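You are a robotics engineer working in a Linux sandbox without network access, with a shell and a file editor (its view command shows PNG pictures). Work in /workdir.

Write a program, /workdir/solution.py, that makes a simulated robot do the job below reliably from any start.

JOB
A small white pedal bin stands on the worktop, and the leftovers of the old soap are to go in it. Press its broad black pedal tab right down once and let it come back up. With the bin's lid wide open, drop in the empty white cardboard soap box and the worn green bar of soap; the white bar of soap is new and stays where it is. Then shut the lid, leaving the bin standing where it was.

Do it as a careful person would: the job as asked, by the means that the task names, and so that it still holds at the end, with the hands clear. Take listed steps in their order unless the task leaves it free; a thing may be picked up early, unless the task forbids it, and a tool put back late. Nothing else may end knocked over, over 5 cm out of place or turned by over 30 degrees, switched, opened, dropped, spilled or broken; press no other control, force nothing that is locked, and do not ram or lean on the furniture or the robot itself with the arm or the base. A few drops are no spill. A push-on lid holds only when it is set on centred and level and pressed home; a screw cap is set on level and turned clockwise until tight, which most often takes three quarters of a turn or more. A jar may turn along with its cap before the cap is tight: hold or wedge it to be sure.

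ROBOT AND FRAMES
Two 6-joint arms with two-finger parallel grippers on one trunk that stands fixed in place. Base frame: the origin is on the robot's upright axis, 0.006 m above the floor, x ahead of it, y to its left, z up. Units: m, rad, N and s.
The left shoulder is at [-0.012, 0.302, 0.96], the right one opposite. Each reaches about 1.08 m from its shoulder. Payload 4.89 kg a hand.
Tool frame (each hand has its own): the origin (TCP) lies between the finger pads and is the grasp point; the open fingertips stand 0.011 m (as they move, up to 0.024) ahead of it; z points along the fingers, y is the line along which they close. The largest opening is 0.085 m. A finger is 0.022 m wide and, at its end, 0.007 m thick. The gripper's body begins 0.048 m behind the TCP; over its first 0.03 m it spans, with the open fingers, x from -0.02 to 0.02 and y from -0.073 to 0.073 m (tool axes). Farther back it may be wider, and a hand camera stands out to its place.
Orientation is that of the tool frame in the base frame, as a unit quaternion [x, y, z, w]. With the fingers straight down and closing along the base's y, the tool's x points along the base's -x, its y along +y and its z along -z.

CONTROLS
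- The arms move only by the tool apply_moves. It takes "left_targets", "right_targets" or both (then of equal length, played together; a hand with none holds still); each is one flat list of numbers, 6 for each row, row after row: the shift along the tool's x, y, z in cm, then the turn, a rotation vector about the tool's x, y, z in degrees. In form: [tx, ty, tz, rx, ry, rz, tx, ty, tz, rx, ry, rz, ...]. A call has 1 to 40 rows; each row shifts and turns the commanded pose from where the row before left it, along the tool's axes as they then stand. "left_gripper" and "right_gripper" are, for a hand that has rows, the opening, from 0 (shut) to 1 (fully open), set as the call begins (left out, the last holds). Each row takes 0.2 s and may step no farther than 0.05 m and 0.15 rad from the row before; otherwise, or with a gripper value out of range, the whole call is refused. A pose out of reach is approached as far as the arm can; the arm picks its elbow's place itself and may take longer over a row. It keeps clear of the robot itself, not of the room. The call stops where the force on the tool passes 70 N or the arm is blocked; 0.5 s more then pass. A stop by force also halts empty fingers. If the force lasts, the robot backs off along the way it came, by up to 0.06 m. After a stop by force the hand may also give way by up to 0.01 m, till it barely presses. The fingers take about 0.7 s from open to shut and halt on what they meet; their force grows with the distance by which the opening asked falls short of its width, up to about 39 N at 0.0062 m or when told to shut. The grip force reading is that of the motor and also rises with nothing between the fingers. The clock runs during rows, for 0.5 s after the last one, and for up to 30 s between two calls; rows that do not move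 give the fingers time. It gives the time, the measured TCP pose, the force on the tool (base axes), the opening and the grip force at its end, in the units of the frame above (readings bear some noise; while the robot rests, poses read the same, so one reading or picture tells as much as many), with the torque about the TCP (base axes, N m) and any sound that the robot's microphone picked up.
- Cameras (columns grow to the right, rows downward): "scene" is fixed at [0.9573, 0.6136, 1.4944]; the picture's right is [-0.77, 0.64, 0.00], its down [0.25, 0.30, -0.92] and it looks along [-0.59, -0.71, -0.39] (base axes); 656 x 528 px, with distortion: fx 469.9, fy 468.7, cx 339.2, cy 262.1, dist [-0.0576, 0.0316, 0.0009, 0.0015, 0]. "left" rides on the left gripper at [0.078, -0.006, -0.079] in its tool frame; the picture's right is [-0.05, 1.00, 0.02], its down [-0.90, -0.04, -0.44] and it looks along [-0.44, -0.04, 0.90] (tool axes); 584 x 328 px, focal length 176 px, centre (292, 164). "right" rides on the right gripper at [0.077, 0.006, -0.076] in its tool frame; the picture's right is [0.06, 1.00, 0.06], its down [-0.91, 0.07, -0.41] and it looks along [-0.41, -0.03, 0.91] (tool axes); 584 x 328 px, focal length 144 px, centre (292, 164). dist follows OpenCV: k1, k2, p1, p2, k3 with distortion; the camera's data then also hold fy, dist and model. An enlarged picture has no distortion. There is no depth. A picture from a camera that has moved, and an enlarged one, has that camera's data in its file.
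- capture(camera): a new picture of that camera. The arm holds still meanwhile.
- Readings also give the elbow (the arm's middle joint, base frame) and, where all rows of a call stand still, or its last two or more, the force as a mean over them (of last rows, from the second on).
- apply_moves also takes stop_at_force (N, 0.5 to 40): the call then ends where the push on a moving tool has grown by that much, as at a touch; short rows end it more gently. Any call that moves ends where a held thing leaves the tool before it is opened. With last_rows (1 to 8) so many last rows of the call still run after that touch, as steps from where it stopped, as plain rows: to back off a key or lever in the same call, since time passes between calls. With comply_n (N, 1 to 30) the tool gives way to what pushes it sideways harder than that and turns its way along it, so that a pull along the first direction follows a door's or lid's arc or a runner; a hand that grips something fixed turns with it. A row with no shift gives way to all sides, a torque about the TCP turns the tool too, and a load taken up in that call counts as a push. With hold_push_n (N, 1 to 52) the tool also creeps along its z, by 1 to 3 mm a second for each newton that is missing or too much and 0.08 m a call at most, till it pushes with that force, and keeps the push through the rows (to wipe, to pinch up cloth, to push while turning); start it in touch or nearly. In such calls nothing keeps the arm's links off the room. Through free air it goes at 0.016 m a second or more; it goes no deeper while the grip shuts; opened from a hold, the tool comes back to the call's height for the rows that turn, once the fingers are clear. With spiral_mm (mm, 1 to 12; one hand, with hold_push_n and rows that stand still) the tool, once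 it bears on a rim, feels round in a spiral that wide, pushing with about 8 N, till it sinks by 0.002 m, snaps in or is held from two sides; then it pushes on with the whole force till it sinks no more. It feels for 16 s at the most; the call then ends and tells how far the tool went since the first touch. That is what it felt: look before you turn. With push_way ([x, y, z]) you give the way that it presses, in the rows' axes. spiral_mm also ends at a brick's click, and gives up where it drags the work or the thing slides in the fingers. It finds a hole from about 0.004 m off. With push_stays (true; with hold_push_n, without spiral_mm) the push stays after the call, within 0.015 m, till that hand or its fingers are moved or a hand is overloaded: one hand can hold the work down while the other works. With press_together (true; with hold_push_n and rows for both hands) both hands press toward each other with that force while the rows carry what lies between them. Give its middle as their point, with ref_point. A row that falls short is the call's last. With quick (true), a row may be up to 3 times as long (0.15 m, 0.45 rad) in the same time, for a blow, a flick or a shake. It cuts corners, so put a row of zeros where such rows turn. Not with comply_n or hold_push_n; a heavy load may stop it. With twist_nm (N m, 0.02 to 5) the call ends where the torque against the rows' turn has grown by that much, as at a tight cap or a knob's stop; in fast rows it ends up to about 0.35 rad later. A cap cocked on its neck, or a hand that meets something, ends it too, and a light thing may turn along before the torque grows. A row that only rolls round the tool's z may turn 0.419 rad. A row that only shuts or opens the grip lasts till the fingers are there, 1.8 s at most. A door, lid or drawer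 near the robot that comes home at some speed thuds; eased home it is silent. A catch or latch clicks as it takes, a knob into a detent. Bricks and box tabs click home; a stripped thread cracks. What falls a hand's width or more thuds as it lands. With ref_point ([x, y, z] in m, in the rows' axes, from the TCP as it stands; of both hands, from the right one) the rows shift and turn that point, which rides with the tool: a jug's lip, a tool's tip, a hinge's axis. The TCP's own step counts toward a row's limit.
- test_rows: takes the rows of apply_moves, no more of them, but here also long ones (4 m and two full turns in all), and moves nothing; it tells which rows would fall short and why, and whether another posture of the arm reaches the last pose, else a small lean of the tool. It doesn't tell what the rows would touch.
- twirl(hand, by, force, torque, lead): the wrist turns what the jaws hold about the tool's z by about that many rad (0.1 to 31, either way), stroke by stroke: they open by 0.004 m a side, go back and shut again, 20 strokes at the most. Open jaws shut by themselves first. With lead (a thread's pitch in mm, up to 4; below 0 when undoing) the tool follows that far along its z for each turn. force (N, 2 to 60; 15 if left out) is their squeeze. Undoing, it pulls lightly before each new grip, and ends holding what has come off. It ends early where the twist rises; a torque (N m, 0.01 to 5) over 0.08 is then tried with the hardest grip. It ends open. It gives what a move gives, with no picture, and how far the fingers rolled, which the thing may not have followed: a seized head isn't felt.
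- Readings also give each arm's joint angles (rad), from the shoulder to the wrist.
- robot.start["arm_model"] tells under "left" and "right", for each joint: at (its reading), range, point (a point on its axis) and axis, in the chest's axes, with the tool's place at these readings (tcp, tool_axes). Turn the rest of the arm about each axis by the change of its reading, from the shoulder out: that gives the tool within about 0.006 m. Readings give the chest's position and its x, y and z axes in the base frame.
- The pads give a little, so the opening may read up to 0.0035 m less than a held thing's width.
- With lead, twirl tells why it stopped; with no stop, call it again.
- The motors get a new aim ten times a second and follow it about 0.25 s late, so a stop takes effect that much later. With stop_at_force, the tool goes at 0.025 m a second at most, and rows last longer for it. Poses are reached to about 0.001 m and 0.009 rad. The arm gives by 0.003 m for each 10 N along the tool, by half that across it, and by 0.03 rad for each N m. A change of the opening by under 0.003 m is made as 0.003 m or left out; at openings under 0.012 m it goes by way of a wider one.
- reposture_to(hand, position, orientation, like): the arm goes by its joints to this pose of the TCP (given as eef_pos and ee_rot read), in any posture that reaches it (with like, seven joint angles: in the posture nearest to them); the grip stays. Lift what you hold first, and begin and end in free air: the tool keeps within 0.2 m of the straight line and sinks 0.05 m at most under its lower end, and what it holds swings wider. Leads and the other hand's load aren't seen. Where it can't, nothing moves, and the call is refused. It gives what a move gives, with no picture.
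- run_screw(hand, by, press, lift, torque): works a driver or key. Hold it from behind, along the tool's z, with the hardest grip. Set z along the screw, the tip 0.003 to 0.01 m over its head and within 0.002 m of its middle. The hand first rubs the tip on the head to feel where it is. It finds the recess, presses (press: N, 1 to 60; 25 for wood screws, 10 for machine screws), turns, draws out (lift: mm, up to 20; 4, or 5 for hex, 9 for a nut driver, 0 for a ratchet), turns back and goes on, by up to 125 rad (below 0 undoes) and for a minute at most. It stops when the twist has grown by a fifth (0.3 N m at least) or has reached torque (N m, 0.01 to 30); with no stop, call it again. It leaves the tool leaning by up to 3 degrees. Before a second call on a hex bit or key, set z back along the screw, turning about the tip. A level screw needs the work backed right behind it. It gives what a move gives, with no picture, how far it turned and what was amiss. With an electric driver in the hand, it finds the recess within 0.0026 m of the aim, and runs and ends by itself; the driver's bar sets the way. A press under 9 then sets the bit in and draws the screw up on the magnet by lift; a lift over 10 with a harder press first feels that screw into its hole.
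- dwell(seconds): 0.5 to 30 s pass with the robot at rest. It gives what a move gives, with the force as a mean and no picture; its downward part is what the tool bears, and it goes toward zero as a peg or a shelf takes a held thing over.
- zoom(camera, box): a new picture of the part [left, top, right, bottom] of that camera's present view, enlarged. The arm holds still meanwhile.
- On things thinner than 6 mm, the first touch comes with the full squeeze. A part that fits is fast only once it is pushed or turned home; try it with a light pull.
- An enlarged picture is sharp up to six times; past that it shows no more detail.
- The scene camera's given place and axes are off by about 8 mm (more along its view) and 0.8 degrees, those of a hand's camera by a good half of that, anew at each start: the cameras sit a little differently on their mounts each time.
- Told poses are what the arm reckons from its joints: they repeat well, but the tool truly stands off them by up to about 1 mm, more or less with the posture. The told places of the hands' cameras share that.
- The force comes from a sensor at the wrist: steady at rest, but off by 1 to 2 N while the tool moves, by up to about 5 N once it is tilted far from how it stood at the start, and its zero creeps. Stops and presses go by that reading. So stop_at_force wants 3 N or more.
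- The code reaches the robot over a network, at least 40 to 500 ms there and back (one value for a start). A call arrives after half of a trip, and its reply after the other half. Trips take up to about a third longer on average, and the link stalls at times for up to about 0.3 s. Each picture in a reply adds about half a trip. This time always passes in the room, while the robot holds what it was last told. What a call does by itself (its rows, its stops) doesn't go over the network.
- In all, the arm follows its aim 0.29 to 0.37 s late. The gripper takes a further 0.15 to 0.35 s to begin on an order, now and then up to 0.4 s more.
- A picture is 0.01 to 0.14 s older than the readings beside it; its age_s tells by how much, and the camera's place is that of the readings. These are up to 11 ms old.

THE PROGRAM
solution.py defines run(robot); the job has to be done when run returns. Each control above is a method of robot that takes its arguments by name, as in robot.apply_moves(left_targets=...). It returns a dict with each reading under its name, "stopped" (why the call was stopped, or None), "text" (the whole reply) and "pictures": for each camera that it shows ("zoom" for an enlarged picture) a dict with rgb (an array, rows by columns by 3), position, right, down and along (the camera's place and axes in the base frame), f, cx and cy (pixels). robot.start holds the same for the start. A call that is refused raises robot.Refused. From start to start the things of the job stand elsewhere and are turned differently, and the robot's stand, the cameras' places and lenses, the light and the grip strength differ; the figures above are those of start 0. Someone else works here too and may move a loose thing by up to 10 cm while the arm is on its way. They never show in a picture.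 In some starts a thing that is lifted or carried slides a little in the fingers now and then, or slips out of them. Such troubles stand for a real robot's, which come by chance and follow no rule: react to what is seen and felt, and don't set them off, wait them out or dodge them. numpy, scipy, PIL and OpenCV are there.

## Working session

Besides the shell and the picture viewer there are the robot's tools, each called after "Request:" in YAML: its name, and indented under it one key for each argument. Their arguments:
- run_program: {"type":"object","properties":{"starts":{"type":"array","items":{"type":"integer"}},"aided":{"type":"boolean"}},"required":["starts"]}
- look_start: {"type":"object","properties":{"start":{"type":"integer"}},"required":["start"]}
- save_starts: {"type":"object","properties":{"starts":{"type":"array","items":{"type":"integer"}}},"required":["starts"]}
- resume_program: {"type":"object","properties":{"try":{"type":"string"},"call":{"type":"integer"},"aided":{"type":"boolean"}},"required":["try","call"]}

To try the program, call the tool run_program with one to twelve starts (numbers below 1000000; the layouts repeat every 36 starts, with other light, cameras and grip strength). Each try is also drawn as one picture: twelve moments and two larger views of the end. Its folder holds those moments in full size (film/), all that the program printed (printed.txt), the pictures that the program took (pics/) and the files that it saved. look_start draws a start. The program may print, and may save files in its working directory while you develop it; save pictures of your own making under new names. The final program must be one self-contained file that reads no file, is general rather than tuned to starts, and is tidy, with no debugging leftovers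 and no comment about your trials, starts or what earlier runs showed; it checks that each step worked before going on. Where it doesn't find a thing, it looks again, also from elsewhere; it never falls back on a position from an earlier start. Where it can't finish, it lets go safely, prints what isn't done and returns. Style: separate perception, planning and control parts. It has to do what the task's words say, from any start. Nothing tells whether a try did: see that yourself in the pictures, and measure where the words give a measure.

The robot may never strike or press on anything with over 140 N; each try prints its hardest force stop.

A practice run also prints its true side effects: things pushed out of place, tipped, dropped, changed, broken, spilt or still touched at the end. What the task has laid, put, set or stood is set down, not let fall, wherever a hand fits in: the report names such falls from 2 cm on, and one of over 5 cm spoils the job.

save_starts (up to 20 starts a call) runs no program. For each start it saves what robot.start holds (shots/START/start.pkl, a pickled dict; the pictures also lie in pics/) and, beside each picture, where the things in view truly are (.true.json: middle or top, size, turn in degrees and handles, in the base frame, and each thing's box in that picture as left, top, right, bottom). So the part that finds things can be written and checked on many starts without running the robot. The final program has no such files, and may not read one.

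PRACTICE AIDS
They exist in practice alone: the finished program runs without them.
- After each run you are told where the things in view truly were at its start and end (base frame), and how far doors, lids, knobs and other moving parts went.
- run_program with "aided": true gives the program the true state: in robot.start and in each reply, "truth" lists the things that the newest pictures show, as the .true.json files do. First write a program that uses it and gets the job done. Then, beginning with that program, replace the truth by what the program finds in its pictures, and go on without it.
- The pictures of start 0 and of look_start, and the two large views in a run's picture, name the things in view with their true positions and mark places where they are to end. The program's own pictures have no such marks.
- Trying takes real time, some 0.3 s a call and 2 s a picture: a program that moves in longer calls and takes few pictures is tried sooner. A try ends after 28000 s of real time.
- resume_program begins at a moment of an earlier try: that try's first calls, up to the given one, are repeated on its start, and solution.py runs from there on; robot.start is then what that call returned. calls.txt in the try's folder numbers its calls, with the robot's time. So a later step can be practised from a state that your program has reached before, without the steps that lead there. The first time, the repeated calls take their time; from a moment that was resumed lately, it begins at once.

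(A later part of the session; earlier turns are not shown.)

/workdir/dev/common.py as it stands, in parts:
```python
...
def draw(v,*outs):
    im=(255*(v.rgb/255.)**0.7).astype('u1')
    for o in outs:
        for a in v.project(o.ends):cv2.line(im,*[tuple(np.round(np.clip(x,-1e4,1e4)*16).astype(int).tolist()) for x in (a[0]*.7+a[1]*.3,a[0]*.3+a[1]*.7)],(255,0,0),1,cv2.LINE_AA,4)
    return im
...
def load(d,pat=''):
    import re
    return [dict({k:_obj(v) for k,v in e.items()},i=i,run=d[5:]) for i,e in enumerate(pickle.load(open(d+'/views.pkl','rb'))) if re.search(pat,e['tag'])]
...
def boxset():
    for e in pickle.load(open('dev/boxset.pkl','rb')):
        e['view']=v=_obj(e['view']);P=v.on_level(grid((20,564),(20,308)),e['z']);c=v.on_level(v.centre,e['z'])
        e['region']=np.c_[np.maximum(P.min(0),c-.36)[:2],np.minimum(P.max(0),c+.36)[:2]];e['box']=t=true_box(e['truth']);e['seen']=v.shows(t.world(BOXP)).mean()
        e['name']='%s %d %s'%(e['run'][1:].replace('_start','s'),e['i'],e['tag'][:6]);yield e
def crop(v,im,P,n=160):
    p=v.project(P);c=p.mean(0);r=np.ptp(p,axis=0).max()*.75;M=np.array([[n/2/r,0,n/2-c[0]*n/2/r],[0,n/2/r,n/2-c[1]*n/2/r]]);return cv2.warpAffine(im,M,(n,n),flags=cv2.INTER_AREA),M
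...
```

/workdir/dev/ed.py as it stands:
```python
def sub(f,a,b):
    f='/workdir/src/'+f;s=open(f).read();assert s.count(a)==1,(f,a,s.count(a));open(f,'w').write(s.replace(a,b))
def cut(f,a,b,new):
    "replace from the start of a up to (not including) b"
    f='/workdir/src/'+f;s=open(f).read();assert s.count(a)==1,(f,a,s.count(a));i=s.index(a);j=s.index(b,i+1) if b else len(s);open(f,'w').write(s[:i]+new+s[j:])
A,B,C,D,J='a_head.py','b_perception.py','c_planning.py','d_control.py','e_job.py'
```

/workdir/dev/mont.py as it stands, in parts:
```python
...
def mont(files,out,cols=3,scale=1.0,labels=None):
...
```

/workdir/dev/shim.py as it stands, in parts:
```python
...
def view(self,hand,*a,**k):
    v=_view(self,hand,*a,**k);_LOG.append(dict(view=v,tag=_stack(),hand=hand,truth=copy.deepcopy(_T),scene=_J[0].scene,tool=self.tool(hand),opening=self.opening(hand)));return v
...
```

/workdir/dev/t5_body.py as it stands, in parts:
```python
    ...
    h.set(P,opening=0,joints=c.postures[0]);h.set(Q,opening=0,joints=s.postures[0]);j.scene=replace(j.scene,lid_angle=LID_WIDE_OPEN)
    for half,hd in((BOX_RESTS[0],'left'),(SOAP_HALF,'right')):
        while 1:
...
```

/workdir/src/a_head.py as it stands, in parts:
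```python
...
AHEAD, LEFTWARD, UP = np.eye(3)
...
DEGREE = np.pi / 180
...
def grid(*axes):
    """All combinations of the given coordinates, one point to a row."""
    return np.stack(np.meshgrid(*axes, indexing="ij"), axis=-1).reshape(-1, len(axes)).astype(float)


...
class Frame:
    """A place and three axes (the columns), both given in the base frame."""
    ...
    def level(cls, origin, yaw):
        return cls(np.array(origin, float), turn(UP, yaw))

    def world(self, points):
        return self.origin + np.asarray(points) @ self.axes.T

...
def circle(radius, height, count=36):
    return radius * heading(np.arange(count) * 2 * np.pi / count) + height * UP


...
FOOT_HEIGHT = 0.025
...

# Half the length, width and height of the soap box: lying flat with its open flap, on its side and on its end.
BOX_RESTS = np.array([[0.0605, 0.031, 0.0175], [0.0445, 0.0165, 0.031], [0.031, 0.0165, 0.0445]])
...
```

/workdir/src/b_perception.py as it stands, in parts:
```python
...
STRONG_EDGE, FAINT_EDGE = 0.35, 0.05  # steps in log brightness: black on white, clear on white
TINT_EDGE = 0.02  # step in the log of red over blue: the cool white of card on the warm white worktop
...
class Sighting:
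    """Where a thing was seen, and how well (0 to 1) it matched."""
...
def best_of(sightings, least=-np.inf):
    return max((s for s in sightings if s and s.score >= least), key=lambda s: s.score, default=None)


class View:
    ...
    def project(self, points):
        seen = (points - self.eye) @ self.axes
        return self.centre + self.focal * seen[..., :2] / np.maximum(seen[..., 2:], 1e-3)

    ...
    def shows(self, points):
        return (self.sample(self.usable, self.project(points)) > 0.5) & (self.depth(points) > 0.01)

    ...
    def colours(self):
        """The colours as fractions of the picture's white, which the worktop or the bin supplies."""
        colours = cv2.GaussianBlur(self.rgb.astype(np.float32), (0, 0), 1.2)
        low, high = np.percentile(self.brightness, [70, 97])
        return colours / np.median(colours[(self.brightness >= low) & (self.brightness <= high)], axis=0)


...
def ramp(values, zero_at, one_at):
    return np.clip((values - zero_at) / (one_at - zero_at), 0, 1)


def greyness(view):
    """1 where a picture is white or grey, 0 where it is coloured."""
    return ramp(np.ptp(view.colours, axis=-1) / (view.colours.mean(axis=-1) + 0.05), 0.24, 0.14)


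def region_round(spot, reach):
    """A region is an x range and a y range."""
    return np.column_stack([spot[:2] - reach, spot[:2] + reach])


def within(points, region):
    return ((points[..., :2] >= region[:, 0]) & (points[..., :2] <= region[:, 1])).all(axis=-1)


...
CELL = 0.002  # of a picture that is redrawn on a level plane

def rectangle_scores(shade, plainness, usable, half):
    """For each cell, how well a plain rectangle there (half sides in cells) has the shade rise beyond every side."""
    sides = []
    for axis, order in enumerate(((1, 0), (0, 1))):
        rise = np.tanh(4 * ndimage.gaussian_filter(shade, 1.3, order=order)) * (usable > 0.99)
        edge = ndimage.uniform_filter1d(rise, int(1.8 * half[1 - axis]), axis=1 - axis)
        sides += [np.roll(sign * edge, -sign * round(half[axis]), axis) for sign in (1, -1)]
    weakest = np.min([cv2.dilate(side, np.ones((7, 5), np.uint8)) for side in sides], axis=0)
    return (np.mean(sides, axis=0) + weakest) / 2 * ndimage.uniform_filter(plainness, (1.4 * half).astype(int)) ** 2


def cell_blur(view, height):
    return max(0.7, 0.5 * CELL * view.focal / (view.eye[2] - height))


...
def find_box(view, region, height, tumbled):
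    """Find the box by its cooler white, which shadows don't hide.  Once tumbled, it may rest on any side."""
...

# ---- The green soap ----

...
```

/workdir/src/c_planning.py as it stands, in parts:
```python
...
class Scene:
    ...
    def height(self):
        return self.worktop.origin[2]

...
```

Request:
run_program:
  starts: [41,42,51,53,55]
  aided: true

```text
start 41: the program ran to its end; ended at 77 s after 35 calls; force stops 0; side effects: none; picture: runs/017_start41/film.png
truly, at the start (base frame, m): pedal middle [0.603, 0.135, 0.871], turned to -0.0 degrees (shut 0.0, open 6.0); pedal bin lid middle [0.689, 0.053, 1.075], turned to -0.0 degrees (shut 0.0, open 94.0); empty soap box middle [0.458, 0.378, 0.855], turned -154.0 degrees; pedal bin middle [0.69, 0.052, 0.944], turned -134.0 degrees; bar of soap middle [0.438, -0.118, 0.843], turned 50.0 degrees
truly, at the end (base frame, m): pedal middle [0.603, 0.135, 0.871], turned to -0.0 degrees (shut 0.0, open 6.0); pedal bin lid middle [0.689, 0.053, 1.075], turned to -0.0 degrees (shut 0.0, open 94.0); empty soap box middle [0.662, 0.324, 0.861], turned -13.0 degrees; pedal bin middle [0.69, 0.052, 0.944], turned -134.0 degrees; bar of soap middle [0.438, -0.118, 0.843], turned 50.0 degrees; bar of soap middle [0.732, 0.254, 0.846], turned -109.0 degrees; toothbrush middle [0.772, 0.353, 0.84], turned -168.0 degrees; toothbrush middle [0.736, 0.404, 0.84], turned -164.0 degrees; lid middle [0.92, 0.282, 0.88], turned -125.0 degrees; body butter jar middle [0.92, 0.282, 0.856], turned -125.0 degrees
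truly, parts that move: pedal turns from 0 (shut) to 6 (open) degrees: -0 at the start, -0 to -0 on the way, -0 at the end; pedal bin lid turns from 0 (shut) to 94 (open) degrees: -0 at the start, -0 to -0 on the way, -0 at the end; top left wash counter drawer slides from 0 (shut) to 605 (open) mm: 0 at the start, 0 to 0 on the way, 0 at the end; second left wash counter drawer slides from 0 (shut) to 605 (open) mm: 0 at the start, 0 to 0 on the way, 0 at the end; conditioner bottle flip lid turns from 0 (shut) to 150 (open) degrees: -0 at the start, -0 to -0 on the way, -0 at the end; spray bottle trigger turns from 0 (shut) to 20 (open) degrees: -0 at the start, -0 to -0 on the way, -0 at the end
cpu 20 pics 16

start 42: the program ran to its end; ended at 81 s after 35 calls; force stops 0; side effects: none; picture: runs/017_start42/film.png
truly, at the start (base frame, m): pedal middle [0.455, 0.173, 0.881], turned to -0.0 degrees (shut 0.0, open 6.0); pedal bin lid middle [0.481, 0.057, 1.085], turned to -0.0 degrees (shut 0.0, open 94.0); empty soap box middle [0.398, 0.394, 0.865], turned -6.0 degrees; pedal bin middle [0.482, 0.056, 0.954], turned -167.0 degrees; bar of soap middle [0.56, -0.127, 0.853], turned 85.0 degrees
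truly, at the end (base frame, m): pedal middle [0.455, 0.173, 0.881], turned to -0.0 degrees (shut 0.0, open 6.0); pedal bin lid middle [0.481, 0.057, 1.085], turned to -0.0 degrees (shut 0.0, open 94.0); empty soap box middle [0.448, 0.413, 0.903], turned 174.0 degrees; pedal bin middle [0.482, 0.056, 0.954], turned -167.0 degrees; bar of soap middle [0.56, -0.127, 0.853], turned 85.0 degrees; bar of soap middle [0.666, 0.327, 0.856], turned -104.0 degrees; toothbrush middle [0.673, 0.423, 0.85], turned -169.0 degrees; toothbrush middle [0.686, 0.51, 0.85], turned -178.0 degrees
truly, parts that move: pedal turns from 0 (shut) to 6 (open) degrees: -0 at the start, -0 to -0 on the way, -0 at the end; pedal bin lid turns from 0 (shut) to 94 (open) degrees: -0 at the start, -0 to -0 on the way, -0 at the end; top left wash counter drawer slides from 0 (shut) to 605 (open) mm: 0 at the start, 0 to 0 on the way, 0 at the end; second left wash counter drawer slides from 0 (shut) to 605 (open) mm: 0 at the start, 0 to 0 on the way, 0 at the end; left wash counter cupboard door turns from 0 (shut) to 94 (open) degrees: 0 at the start, 0 to 0 on the way, 0 at the end
cpu 20 pics 16

start 51: the program ran to its end; ended at 70 s after 35 calls; force stops 0; side effects: none; picture: runs/017_start51/film.png
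truly, at the start (base frame, m): pedal middle [0.507, -0.042, 0.869], turned to -0.0 degrees (shut 0.0, open 6.0); pedal bin lid middle [0.529, 0.074, 1.073], turned to -0.0 degrees (shut 0.0, open 94.0); empty soap box middle [0.457, 0.39, 0.854], turned -112.0 degrees; pedal bin middle [0.53, 0.076, 0.943], turned -11.0 degrees; bar of soap middle [0.517, -0.387, 0.841], turned -97.0 degrees
truly, at the end (base frame, m): pedal middle [0.504, -0.058, 0.869], turned to -0.0 degrees (shut 0.0, open 6.0); pedal bin lid middle [0.537, 0.056, 1.073], turned to -0.0 degrees (shut 0.0, open 94.0); empty soap box middle [0.494, 0.373, 0.854], turned -71.0 degrees; pedal bin middle [0.537, 0.057, 0.943], turned -16.0 degrees; bar of soap middle [0.517, -0.387, 0.841], turned -97.0 degrees; bar of soap middle [0.653, 0.284, 0.844], turned -109.0 degrees; toothbrush middle [0.632, 0.388, 0.838], turned 152.0 degrees; toothbrush middle [0.692, 0.484, 0.838], turned -175.0 degrees; lid middle [0.816, 0.283, 0.878], turned -159.0 degrees; body butter jar middle [0.816, 0.283, 0.855], turned -159.0 degrees
truly, parts that move: pedal turns from 0 (shut) to 6 (open) degrees: -0 at the start, -0 to -0 on the way, -0 at the end; pedal bin lid turns from 0 (shut) to 94 (open) degrees: -0 at the start, -0 to -0 on the way, -0 at the end; top left wash counter drawer slides from 0 (shut) to 605 (open) mm: 0 at the start, 0 to 0 on the way, 0 at the end; second left wash counter drawer slides from 0 (shut) to 605 (open) mm: 0 at the start, 0 to 0 on the way, 0 at the end
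cpu 20 pics 16

start 53: the program ran to its end; ended at 85 s after 35 calls; force stops 0; side effects: none; picture: runs/017_start53/film.png
truly, at the start (base frame, m): pedal middle [0.465, -0.014, 0.885], turned to -0.0 degrees (shut 0.0, open 6.0); pedal bin lid middle [0.57, 0.042, 1.089], turned to -0.0 degrees (shut 0.0, open 94.0); empty soap box middle [0.523, 0.365, 0.869], turned 129.0 degrees; pedal bin middle [0.571, 0.042, 0.958], turned -62.0 degrees; bar of soap middle [0.474, -0.22, 0.857], turned -21.0 degrees
truly, at the end (base frame, m): pedal middle [0.465, -0.014, 0.885], turned to -0.0 degrees (shut 0.0, open 6.0); pedal bin lid middle [0.57, 0.042, 1.089], turned to -0.0 degrees (shut 0.0, open 94.0); empty soap box middle [0.632, 0.175, 0.863], turned -54.0 degrees; pedal bin middle [0.571, 0.042, 0.958], turned -62.0 degrees; bar of soap middle [0.474, -0.22, 0.857], turned -21.0 degrees; bar of soap middle [0.725, 0.317, 0.86], turned -107.0 degrees
truly, parts that move: pedal turns from 0 (shut) to 6 (open) degrees: -0 at the start, -0 to -0 on the way, -0 at the end; pedal bin lid turns from 0 (shut) to 94 (open) degrees: -0 at the start, -0 to -0 on the way, -0 at the end; top left wash counter drawer slides from 0 (shut) to 605 (open) mm: 0 at the start, 0 to 0 on the way, 0 at the end; second left wash counter drawer slides from 0 (shut) to 605 (open) mm: 0 at the start, 0 to 0 on the way, 0 at the end; left wash counter cupboard door turns from 0 (shut) to 94 (open) degrees: 0 at the start, 0 to 0 on the way, 0 at the end
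cpu 20 pics 16

start 55: the program crashed; ended at 39 s after 19 calls; force stops 0; side effects: none; picture: runs/017_start55/film.png
truly, at the start (base frame, m): pedal middle [0.616, -0.016, 0.885], turned to -0.0 degrees (shut 0.0, open 6.0); pedal bin lid middle [0.657, 0.095, 1.089], turned to -0.0 degrees (shut 0.0, open 94.0); empty soap box middle [0.426, 0.424, 0.87], turned 131.0 degrees; pedal bin middle [0.658, 0.097, 0.959], turned -20.0 degrees; bar of soap middle [0.476, -0.198, 0.857], turned 135.0 degrees
truly, at the end (base frame, m): pedal middle [0.616, -0.016, 0.885], turned to -0.0 degrees (shut 0.0, open 6.0); pedal bin lid middle [0.657, 0.095, 1.089], turned to -0.0 degrees (shut 0.0, open 94.0); empty soap box middle [0.47, 0.357, 0.87], turned 132.0 degrees; pedal bin middle [0.658, 0.097, 0.959], turned -20.0 degrees; bar of soap middle [0.476, -0.198, 0.857], turned 135.0 degrees; toothbrush middle [0.691, 0.483, 0.854], turned -175.0 degrees; bar of soap middle [0.695, 0.305, 0.86], turned -104.0 degrees; toothbrush middle [0.705, 0.411, 0.854], turned -169.0 degrees; top left wash counter drawer middle [0.649, 0.567, 0.732], slid to 0.0 (shut 0.0, open 0.605); face cloth middle [0.711, 0.675, 0.849], its own corners [[0.835, 0.576, 0.852], [0.813, 0.793, 0.849], [0.594, 0.77, 0.849], [0.617, 0.554, 0.849]], 100% lying open; lid middle [0.827, 0.314, 0.894], turned 163.0 degrees; body butter jar middle [0.827, 0.314, 0.871], turned 163.0 degrees
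truly, parts that move: pedal turns from 0 (shut) to 6 (open) degrees: -0 at the start, -0 to -0 on the way, -0 at the end; pedal bin lid turns from 0 (shut) to 94 (open) degrees: -0 at the start, -0 to -0 on the way, -0 at the end; top left wash counter drawer slides from 0 (shut) to 605 (open) mm: 0 at the start, 0 to 0 on the way, 0 at the end; second left wash counter drawer slides from 0 (shut) to 605 (open) mm: 0 at the start, 0 to 0 on the way, 0 at the end
cpu 10 pics 10
Traceback (most recent call last):
  File "solution.py", line 1687, in run
    try:_run(_R(robot))
        ~~~~^^^^^^^^^^^
  File "solution.py", line 1701, in _run
    j=Job(robot);j.survey();g=j.pick_up(BOX);h=g.hand;th=j.last_seen[BOX];H=j.hands
                              ~~~~~~~~~^^^^^
  File "solution.py", line 1568, in pick_up
    raise Setback(f"the fingers didn't close on {item.name}")
<run_path>.Setback: the fingers didn't close on the soap box
```

```bash
cd /workdir; grep -h stopped runs/017_start51/trace.txt | cut -c1-170; cat > dev/t17.py <<'E'
from common import *
ims=[];L=[]
for d in ['016_start46','017_start41','017_start42','017_start53','015_start39']:
    n=0
    for e in load('runs/'+d,'sight')[2:]:
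        t=e['truth']['empty soap box'];v=e['view'];c=np.array(t['centre'])
        if not v.shows(c[None]).all() or n>5:continue
        n+=1;s=find_box(v,region_round(c,.15),e['scene'].height,True)
        ims.append(crop(v,draw(v),c+circle(.07,0),200)[0]);L.append('%s t%d %.2f h%.0f e%.0f'%(d[-2:],t['tilt'],s.score,s.half[2]*2e3,np.hypot(*(s.frame.origin-c)[:2])*1e3))
mont(ims,'dev/m1.png',6,1,L)
E
OMP_NUM_THREADS=1 python3 dev/t17.py
```

```text
36.5 l travel 24 [0.4618, 0.38, 1.0261] F [0.2, 0.2, 0.0] w 0.0585 0.1 stopped in row 7 (left hand): the held thing left the tool; the commanded pose is now the measured 
40.9 l move 31 [0.498, 0.3671, 0.9662] F [-0.1, 0.0, 1.4] w 0.0585 0.0 stopped in row 20 (left hand): the arm was blocked; the commanded pose is now the measured one 
44.6 l move<shift 3 [0.5184, 0.3438, 0.9695] F [0.0, 0.1, 0.5] w 0.0842 0.1 stopped in row 3 (left hand): the arm was blocked (hand on something outside); the commanded p
```

View /workdir/dev/m1.png

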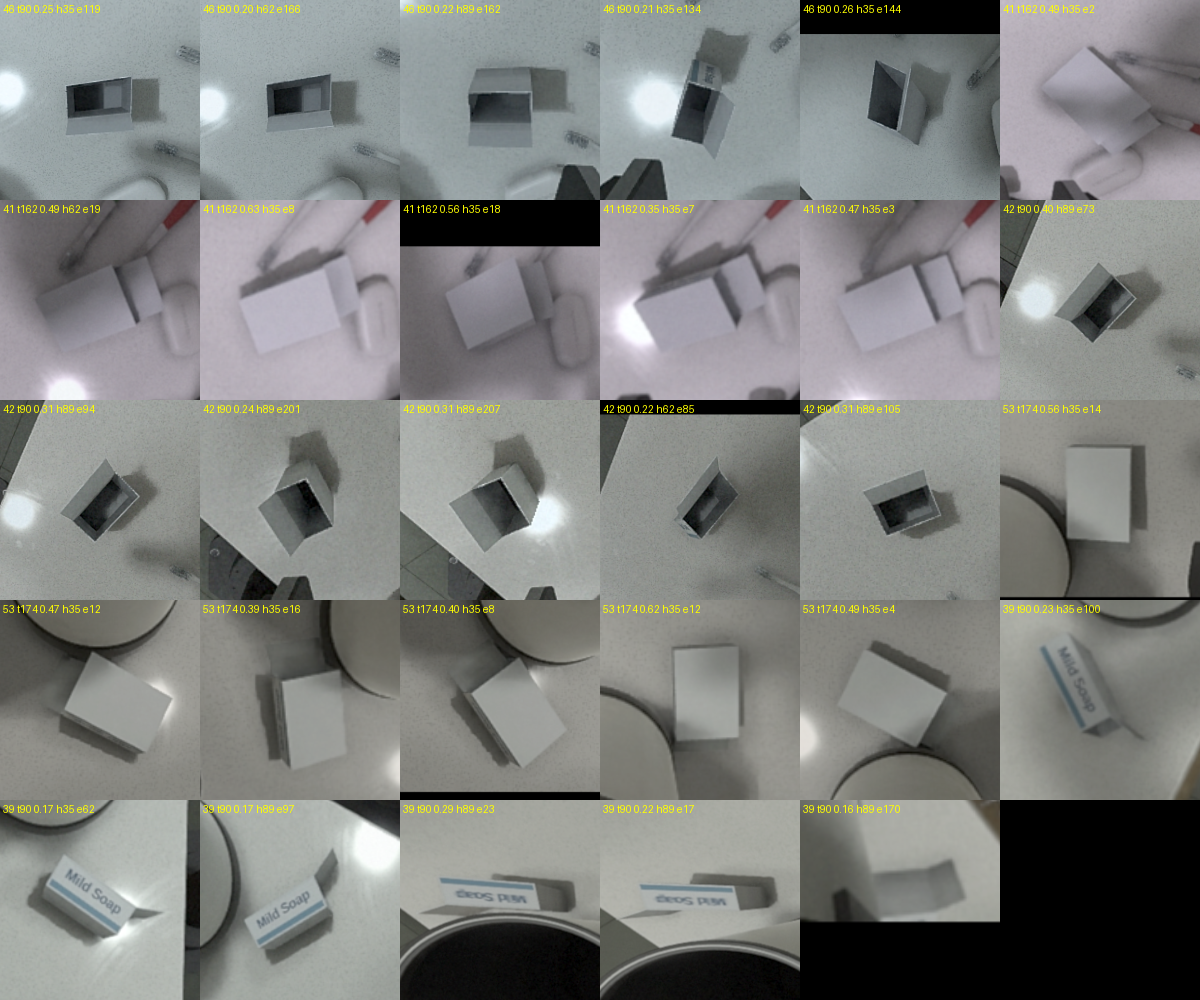

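```bash
cd /workdir; cat > dev/t18.py <<'E'
from common import *
ims=[]
for e in load('runs/015_start39','sight')[2:]:
    t=e['truth']['empty soap box'];v=e['view'];c=np.array(t['centre'])
    if not v.shows(c[None]).all() or len(ims)>3:continue
    P=Frame.level([*c[:2],e['scene'].height+.062],t['yaw']*DEGREE).world(grid(np.arange(-.04,.04,.0005),np.arange(-.07,.07,.0005),[0])[:,[1,0,2]]*[1,-1,1]).reshape(160,-1,3)
    a=cv2.remap(v.colours,v.project(P).astype('f4'),None,1);print(a[40:125:4,150].round(2).tolist() if len(ims)==2 else '',end='');a=(np.clip(a*200,0,255)).astype('u1');a[::20,::4]=255;a[::4,::20]=255;ims.append(a)
mont(ims,'dev/m1.png',2,2,['']*4)
E
OMP_NUM_THREADS=1 python3 dev/t18.py; cat dev/t8.py; cat dev/boxset.py
```

```text
[[1.0299999713897705, 1.0299999713897705, 1.0399999618530273], [1.0199999809265137, 1.0199999809265137, 1.0299999713897705], [1.0299999713897705, 1.0299999713897705, 1.0399999618530273], [1.0299999713897705, 1.0199999809265137, 1.0399999618530273], [1.0099999904632568, 1.0099999904632568, 1.0299999713897705], [1.0, 1.0099999904632568, 1.0299999713897705], [1.0099999904632568, 1.0299999713897705, 1.059999942779541], [1.0399999618530273, 1.059999942779541, 1.100000023841858], [1.059999942779541, 1.0700000524520874, 1.1200000047683716], [1.059999942779541, 1.059999942779541, 1.1200000047683716], [0.9900000095367432, 1.0, 1.059999942779541], [0.8500000238418579, 0.8799999952316284, 0.9399999976158142], [0.7699999809265137, 0.800000011920929, 0.8799999952316284], [0.7400000095367432, 0.7699999809265137, 0.8500000238418579], [0.8100000023841858, 0.8399999737739563, 0.9100000262260437], [0.9700000286102295, 0.9900000095367432, 1.0499999523162842], [1.0499999523162842, 1.059999942779541, 1.1200000047683716], [1.0299999713897705, 1.0499999523162842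, 1.1100000143051147], [0.8899999856948853, 0.949999988079071, 1.0299999713897705], [0.6600000262260437, 0.7799999713897705, 0.8899999856948853], [0.5699999928474426, 0.7200000286102295, 0.8299999833106995], [0.6700000166893005, 0.7799999713897705, 0.8799999952316284]]from common import *
F=[];FT=[]
for e in boxset():
    if not __import__('re').search(sys.argv[1],e['name']):continue
    v=e['view'];t=e['box']
    if e['seen']>.8:
        a=find_box(v,e['region'],e['z'],False);b=find_box(v,e['region'],e['z'],True)
        print(e['name'],np.round(err(a.frame,t,180))[[0,1,3]].astype(int).tolist(),'%.2f'%a.score,'TUMB%.2f'%b.score if b.score>a.score else '',end=' | ')
    if e['seen']>0:v.mask(t.world(BOXP*1.25))
    for L,tb in((F,False),(FT,True)):
        b=find_box(v,e['region'],e['z'],tb);L.append((round(float(b.score),2),e['name'],v,b))
ims=[];lab=[]
for L in(F,FT):
    L.sort(key=lambda x:-x[0]);print('\n',[x[0] for x in L[:16]])
    for s,n,v,b in L[:8]:ims.append(crop(v,v.rgb,b.frame.world(corners(np.array([-b.half,b.half]))))[0]);lab.append('%s %s'%(s,n))
mont(ims,'dev/m1.png',8,1,lab)
# collect all worktop views with truth into dev/boxset.pkl
from common import *
def plain(v):return dict(cls='View',rgb=v.rgb,eye=v.eye,axes=v.axes,focal=v.focal,centre=v.centre,usable=v.usable.astype('u1'))
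try:S=pickle.load(open('dev/boxset.pkl','rb'))
except FileNotFoundError:
    S=[dict(view=plain(e['view']),run=e['run'],tag=e['tag'],z=e['z'],truth=e['truth'],i=0) for e in old_views(['tile_left','tile_right','box','soap'])]
have={s['run'] for s in S}
for f in sorted(glob.glob('runs/*/views.pkl')):
    if f[5:-10] in have:continue
    for e in load(f[:-10],'view_worktop'):
        if 'empty soap box' in e['truth'] and e['scene']:S.append(dict(view=plain(e['view']),run=e['run'],tag=e['tag'].split('<')[1],z=e['scene'].height,truth=e['truth'],i=e['i']))
pickle.dump(S,open('dev/boxset.pkl','wb'));print(len(S))
```

View /workdir/dev/m1.png

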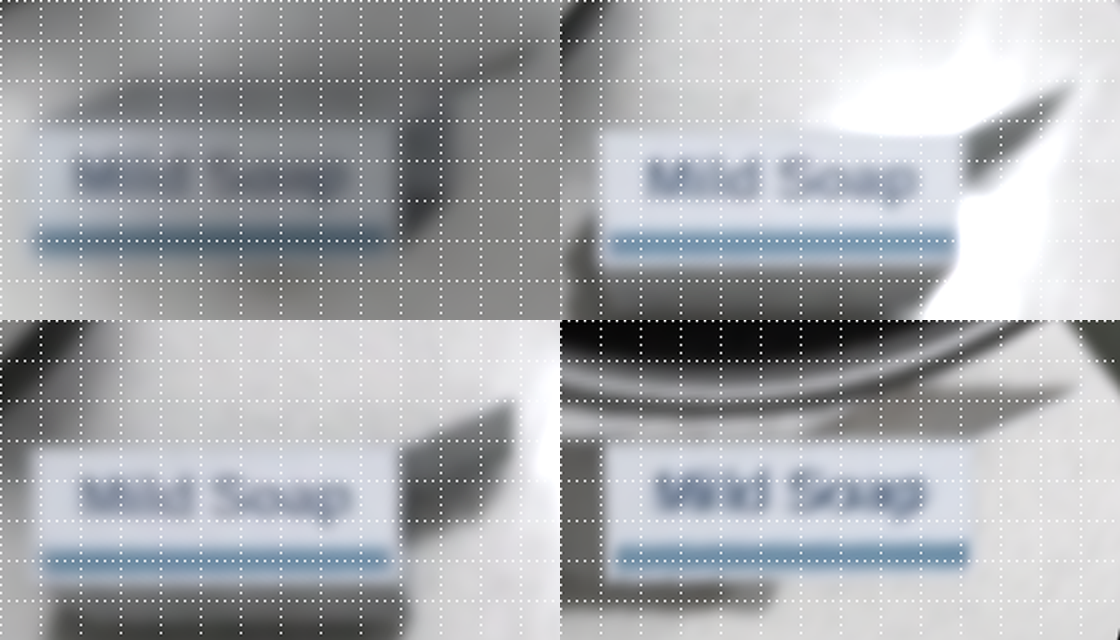

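```bash
cd /workdir/dev; python3 - <<'E'
from ed import *
cut(A,'# Half the length, width and height of the soap box','SOAP_HALF','''# Half the length, width and height of the leftovers; the fingers close across the width.
BOX_FLAT = np.array([0.0605, 0.031, 0.0175])  # with its open flap
BOX_UPSIDE_DOWN = np.array([0.0445, 0.031, 0.0175])
BOX_ON_SIDE = np.array([0.0445, 0.017, 0.031])
BOX_ON_END = np.array([0.017, 0.031, 0.0445])
''')
cut(B,'def cell_blur','# ---- The green soap','''def label_scores(brightness, tint, usable, half):
    """For each cell, how well a face there shows the label: a line of dark print beside a blue stripe."""
    length, width = half.astype(int) - 1
    along, across = np.mgrid[-length:length + 1, -width:width + 1] * CELL
    text, stripe = (np.abs(along) < 0.034) & (np.abs(across + 0.0045) < 0.005), np.abs(across - 0.0105) < 0.003

    def likeness(image, ink):
        pattern = cv2.GaussianBlur(-ink.astype(np.float32), (0, 0), 0.8)
        return np.pad(cv2.matchTemplate(image, pattern, cv2.TM_CCOEFF_NORMED), [[length], [width]])

    either_way = [np.minimum(likeness(brightness, (text + 1.3 * stripe)[:, ::way]),
                             likeness(tint, (text + 4.0 * stripe)[:, ::way])) for way in (1, -1)]
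    return ramp(np.maximum(*either_way), 0.45, 0.95) * (ndimage.uniform_filter(usable, 2 * width) > 0.9)


def cell_blur(view, height):
    return max(0.7, 0.5 * CELL * view.focal / (view.eye[2] - height))


def find_block(view, region, height, half, scorer, *images):
    """The best match in the images for the upper face of a block that rests at this height."""
    layers = cv2.GaussianBlur(np.dstack([*images, view.usable]), (0, 0), cell_blur(view, height))
    reach = np.ptp(region, axis=1).max() / 2 + half.max()
    steps = np.arange(-reach, reach, CELL)
    cells = grid(steps, steps, [0]).reshape(len(steps), -1, 3)
    sightings = []
    for yaw in np.arange(0, 180, 3) * DEGREE:
        points = Frame.level([*region.mean(axis=1), height + 2 * half[2]], yaw).world(cells)
        patch = cv2.remap(layers, view.project(points).astype(np.float32), None, cv2.INTER_LINEAR)
        scores = scorer(*cv2.split(patch), half[:2] / CELL) * within(points, region)
        best = np.unravel_index(np.argmax(scores), scores.shape)
        sightings.append(Sighting(Frame.level(points[best] - half[2] * UP, yaw), scores[best], half))
    return best_of(sightings)


def find_box(view, region, height, tumbled):
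    """Find the box by its cooler white, which shadows don't hide; once tumbled, also by its label or its open end."""
    red, _, blue = np.moveaxis(np.log(view.colours + 0.05), -1, 0)
    tint, lightness = (red - blue) / TINT_EDGE, view.colours.mean(axis=-1)
    fine, coarse = (cv2.GaussianBlur(view.brightness, (0, 0), scale * cell_blur(view, height)) for scale in (1.5, 3))
    plain = greyness(view) * ramp(lightness, 0.25, 0.7) * ramp(np.abs(fine - coarse), 0.016, 0.008)
    find = functools.partial(find_block, view, region, height)
    flat = find(BOX_FLAT, rectangle_scores, tint, plain)
    if not tumbled or flat.score > 0.75:
        return flat
    hollow = greyness(view) * ramp(lightness, 0.75, 0.55)
    return best_of([flat, find(BOX_UPSIDE_DOWN, rectangle_scores, tint, plain),
                    find(BOX_ON_SIDE, label_scores, view.brightness, tint),
                    find(BOX_ON_END, rectangle_scores, view.brightness / STRONG_EDGE, hollow)])


def box_in_bin(view, frame):
    """Whether the box shows light against the bin's dark floor."""
    floor = frame.world(FOOT_HEIGHT * UP)
    shade = 3 * (cv2.GaussianBlur(view.brightness, (0, 0), 6 * cell_blur(view, floor[2])) - view.brightness) / STRONG_EDGE
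    return find_block(view, region_round(floor, 0.05), floor[2], BOX_FLAT, rectangle_scores, shade, view.usable).score > 0.48


''')
sub(B,'def rectangle_scores(shade, plainness, usable, half):\n    """For each cell, how well a plain rectangle there (half sides in cells) has the shade rise beyond every side."""','def rectangle_scores(shade, filling, usable, half):\n    """For each cell, how well a rectangle there (half sides in cells) is filled, and the shade rises all round it."""')
sub(B,'ndimage.uniform_filter(plainness,','ndimage.uniform_filter(filling,')
E
sed -i 's/BOX_RESTS\[0\]/BOX_FLAT/' t5_body.py; cd ..; OMP_NUM_THREADS=1 python3 dev/boxset.py; cat > dev/t19.py <<'E'
# per-rest true and false scores: t19.py part nparts
from common import *
R=[];_fb=find_block
def find_block(*a):
    s=_fb(*a);R.append(s);return replace(s,score=0)
out=[]
for n,e in enumerate(boxset()):
    if n%int(sys.argv[2])!=int(sys.argv[1]):continue
    v=e['view'];R.clear();find_box(v,e['region'],e['z'],True);t=e['truth']['empty soap box']
    out.append(dict(n=n,name=e['name'],seen=e['seen'],tilt=t['tilt'],dz=t['centre'][2]-e['z'],fits=[(float(s.score),np.hypot(*(s.frame.origin-t['centre'])[:2]),crop(v,draw(v),s.frame.origin+circle(.06,0),140)[0]) for s in R]))
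pickle.dump(out,open('/tmp/t19_%s.pkl'%sys.argv[1],'wb'))
E
cat > dev/t20.py <<'E'
from common import *
O=sorted((o for k in '01' for o in pickle.load(open('/tmp/t19_%s.pkl'%k,'rb'))),key=lambda o:o['n'])
ims=[];L=[]
for r in range(4):
    F=sorted((o for o in O if o['fits'][r][1]>.06),key=lambda o:-o['fits'][r][0])[:8]
    ims+=[o['fits'][r][2] for o in F];L+=['%.2f %s'%(o['fits'][r][0],o['name'][:9]) for o in F]
mont(ims,'dev/m1.png',8,1,L)
f=lambda o:o['name'][:9]+' '+'/'.join('%d'%(s*100)+('' if d<.06 else 'x') for s,d,_ in o['fits'])
print('tumbled:',' | '.join(f(o) for o in O if o['tilt']>20 and o['seen']>.8 and o['dz']>0))
print('flat:',' | '.join(f(o) for o in O if o['tilt']<=20 and o['seen']>.8 and 0<o['dz']<.035 and (o['fits'][0][0]<.65 or o['fits'][0][0]<.1+max(x[0] for x in o['fits'][1:]))))
E
export OMP_NUM_THREADS=1; time (python3 dev/t19.py 0 2 & python3 dev/t19.py 1 2; wait); python3 dev/t20.py
```

```text
Traceback (most recent call last):
  File "/workdir/dev/boxset.py", line 10, in <module>
    for e in load(f[:-10],'view_worktop'):
             ~~~~^^^^^^^^^^^^^^^^^^^^^^^^
  File "/workdir/dev/common.py", line 31, in load
    return [dict({k:_obj(v) for k,v in e.items()},i=i,run=d[5:]) for i,e in enumerate(pickle.load(open(d+'/views.pkl','rb'))) if re.search(pat,e['tag'])]
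                                                                                      ~~~~~~~~~~~^^^^^^^^^^^^^^^^^^^^^^^^^^^
EOFError: Ran out of input

real	5m1.953s
user	8m56.964s
sys	0m29.541s
Traceback (most recent call last):
  File "/workdir/dev/t20.py", line 5, in <module>
    F=sorted((o for o in O if o['fits'][r][1]>.06),key=lambda o:-o['fits'][r][0])[:8]
      ~~~~~~^^^^^^^^^^^^^^^^^^^^^^^^^^^^^^^^^^^^^^^^^^^^^^^^^^^^^^^^^^^^^^^^^^^^^
  File "/workdir/dev/t20.py", line 5, in <genexpr>
    F=sorted((o for o in O if o['fits'][r][1]>.06),key=lambda o:-o['fits'][r][0])[:8]
                              ~~~~~~~~~^^^
IndexError: list index out of range
```

```bash
cd /workdir; rm runs/013_*/views.pkl; export OMP_NUM_THREADS=1; python3 dev/boxset.py; sed -i 's/^out=\[\]/import common;common.find_block=find_block;out=[]/' dev/t19.py; cat > dev/r19.sh <<'E'
cd /workdir; export OMP_NUM_THREADS=1; python3 dev/t19.py 0 2 & python3 dev/t19.py 1 2; wait; python3 dev/t20.py
E
bash dev/r19.sh
```

```text
462
Still running in the background as job /tmp/bash_jobs.1000/0a89cafb5044 (pid 5122).
```

```bash
cat /tmp/bash_jobs.1000/0a89cafb5044/stdout
```

```text
462
tumbled: 15s39 17  23x/23x/63/52x | 15s39 18  22x/26x/82/44 | 15s39 19  22x/24x/77/39 | 15s39 22  30x/28x/26x/51x | 15s39 26  20x/24x/63/52x | 15s39 28  30x/29x/82/42x | 15s39 29  28x/28x/25x/51x | 15s39 31  23x/24x/78/40 | 15s39 33  30x/31x/81/59x | 15s39 40  23x/21x/69/38x | 15s39 42  20x/20x/82/35x | 15s39 45  22x/19x/77/38x | 15s40 17  74/43/29x/56x | 15s40 18  79/43/27x/41x | 15s40 19  46/48/0x/44x | 16s46 10  24x/23x/7/66 | 16s46 11  19x/20x/13/69 | 16s46 12  24x/28x/29x/89 | 16s46 13  29x/30x/29x/86 | 16s46 14  21x/22x/20x/93 | 17s41 10  49/38/10x/58x | 17s41 11  37/47/24x/57x | 17s41 12  63/45/23x/56x | 17s41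 13  57/66/21x/59x | 17s41 14  34/60/31x/62x | 17s41 15  46/63/25x/53x | 17s42 10  34x/33x/22x/83 | 17s42 11  25x/30x/21/75 | 17s42 12  27x/31x/30x/85 | 17s42 13  28x/30x/26x/95 | 17s42 14  28x/34x/27x/91 | 17s42 15  31x/31x/40x/72 | 17s53 10  54/69/34x/32x | 17s53 11  47/76/15x/40x | 17s53 12  38/65/21x/45x | 17s53 13  40/73/14x/40x | 17s53 14  60/76/24x/57x | 17s53 15  49/78/13x/42x
flat: 07s14 0 b 45/59/26/37x | 07s39 0 b 57/62/15x/26 | 07s4 0 bo 42/45/0x/33 | 07s46 0 b 70/64/0x/50 | 07s55 0 b 52/42/27x/26x | 07s7 0 bo 57/38/14/26 | 05s5 0 ti 64/36/21x/27x | 11s14 13  60/70/16/40 | 11s5 12 s 69/40/28x/59x | 16s47 10  46/82/27x/43x | 16s47 11  53/88/29x/52x | 16s50 9 s 59/56/7/31 | 17s51 14  69/38/18/64x
```

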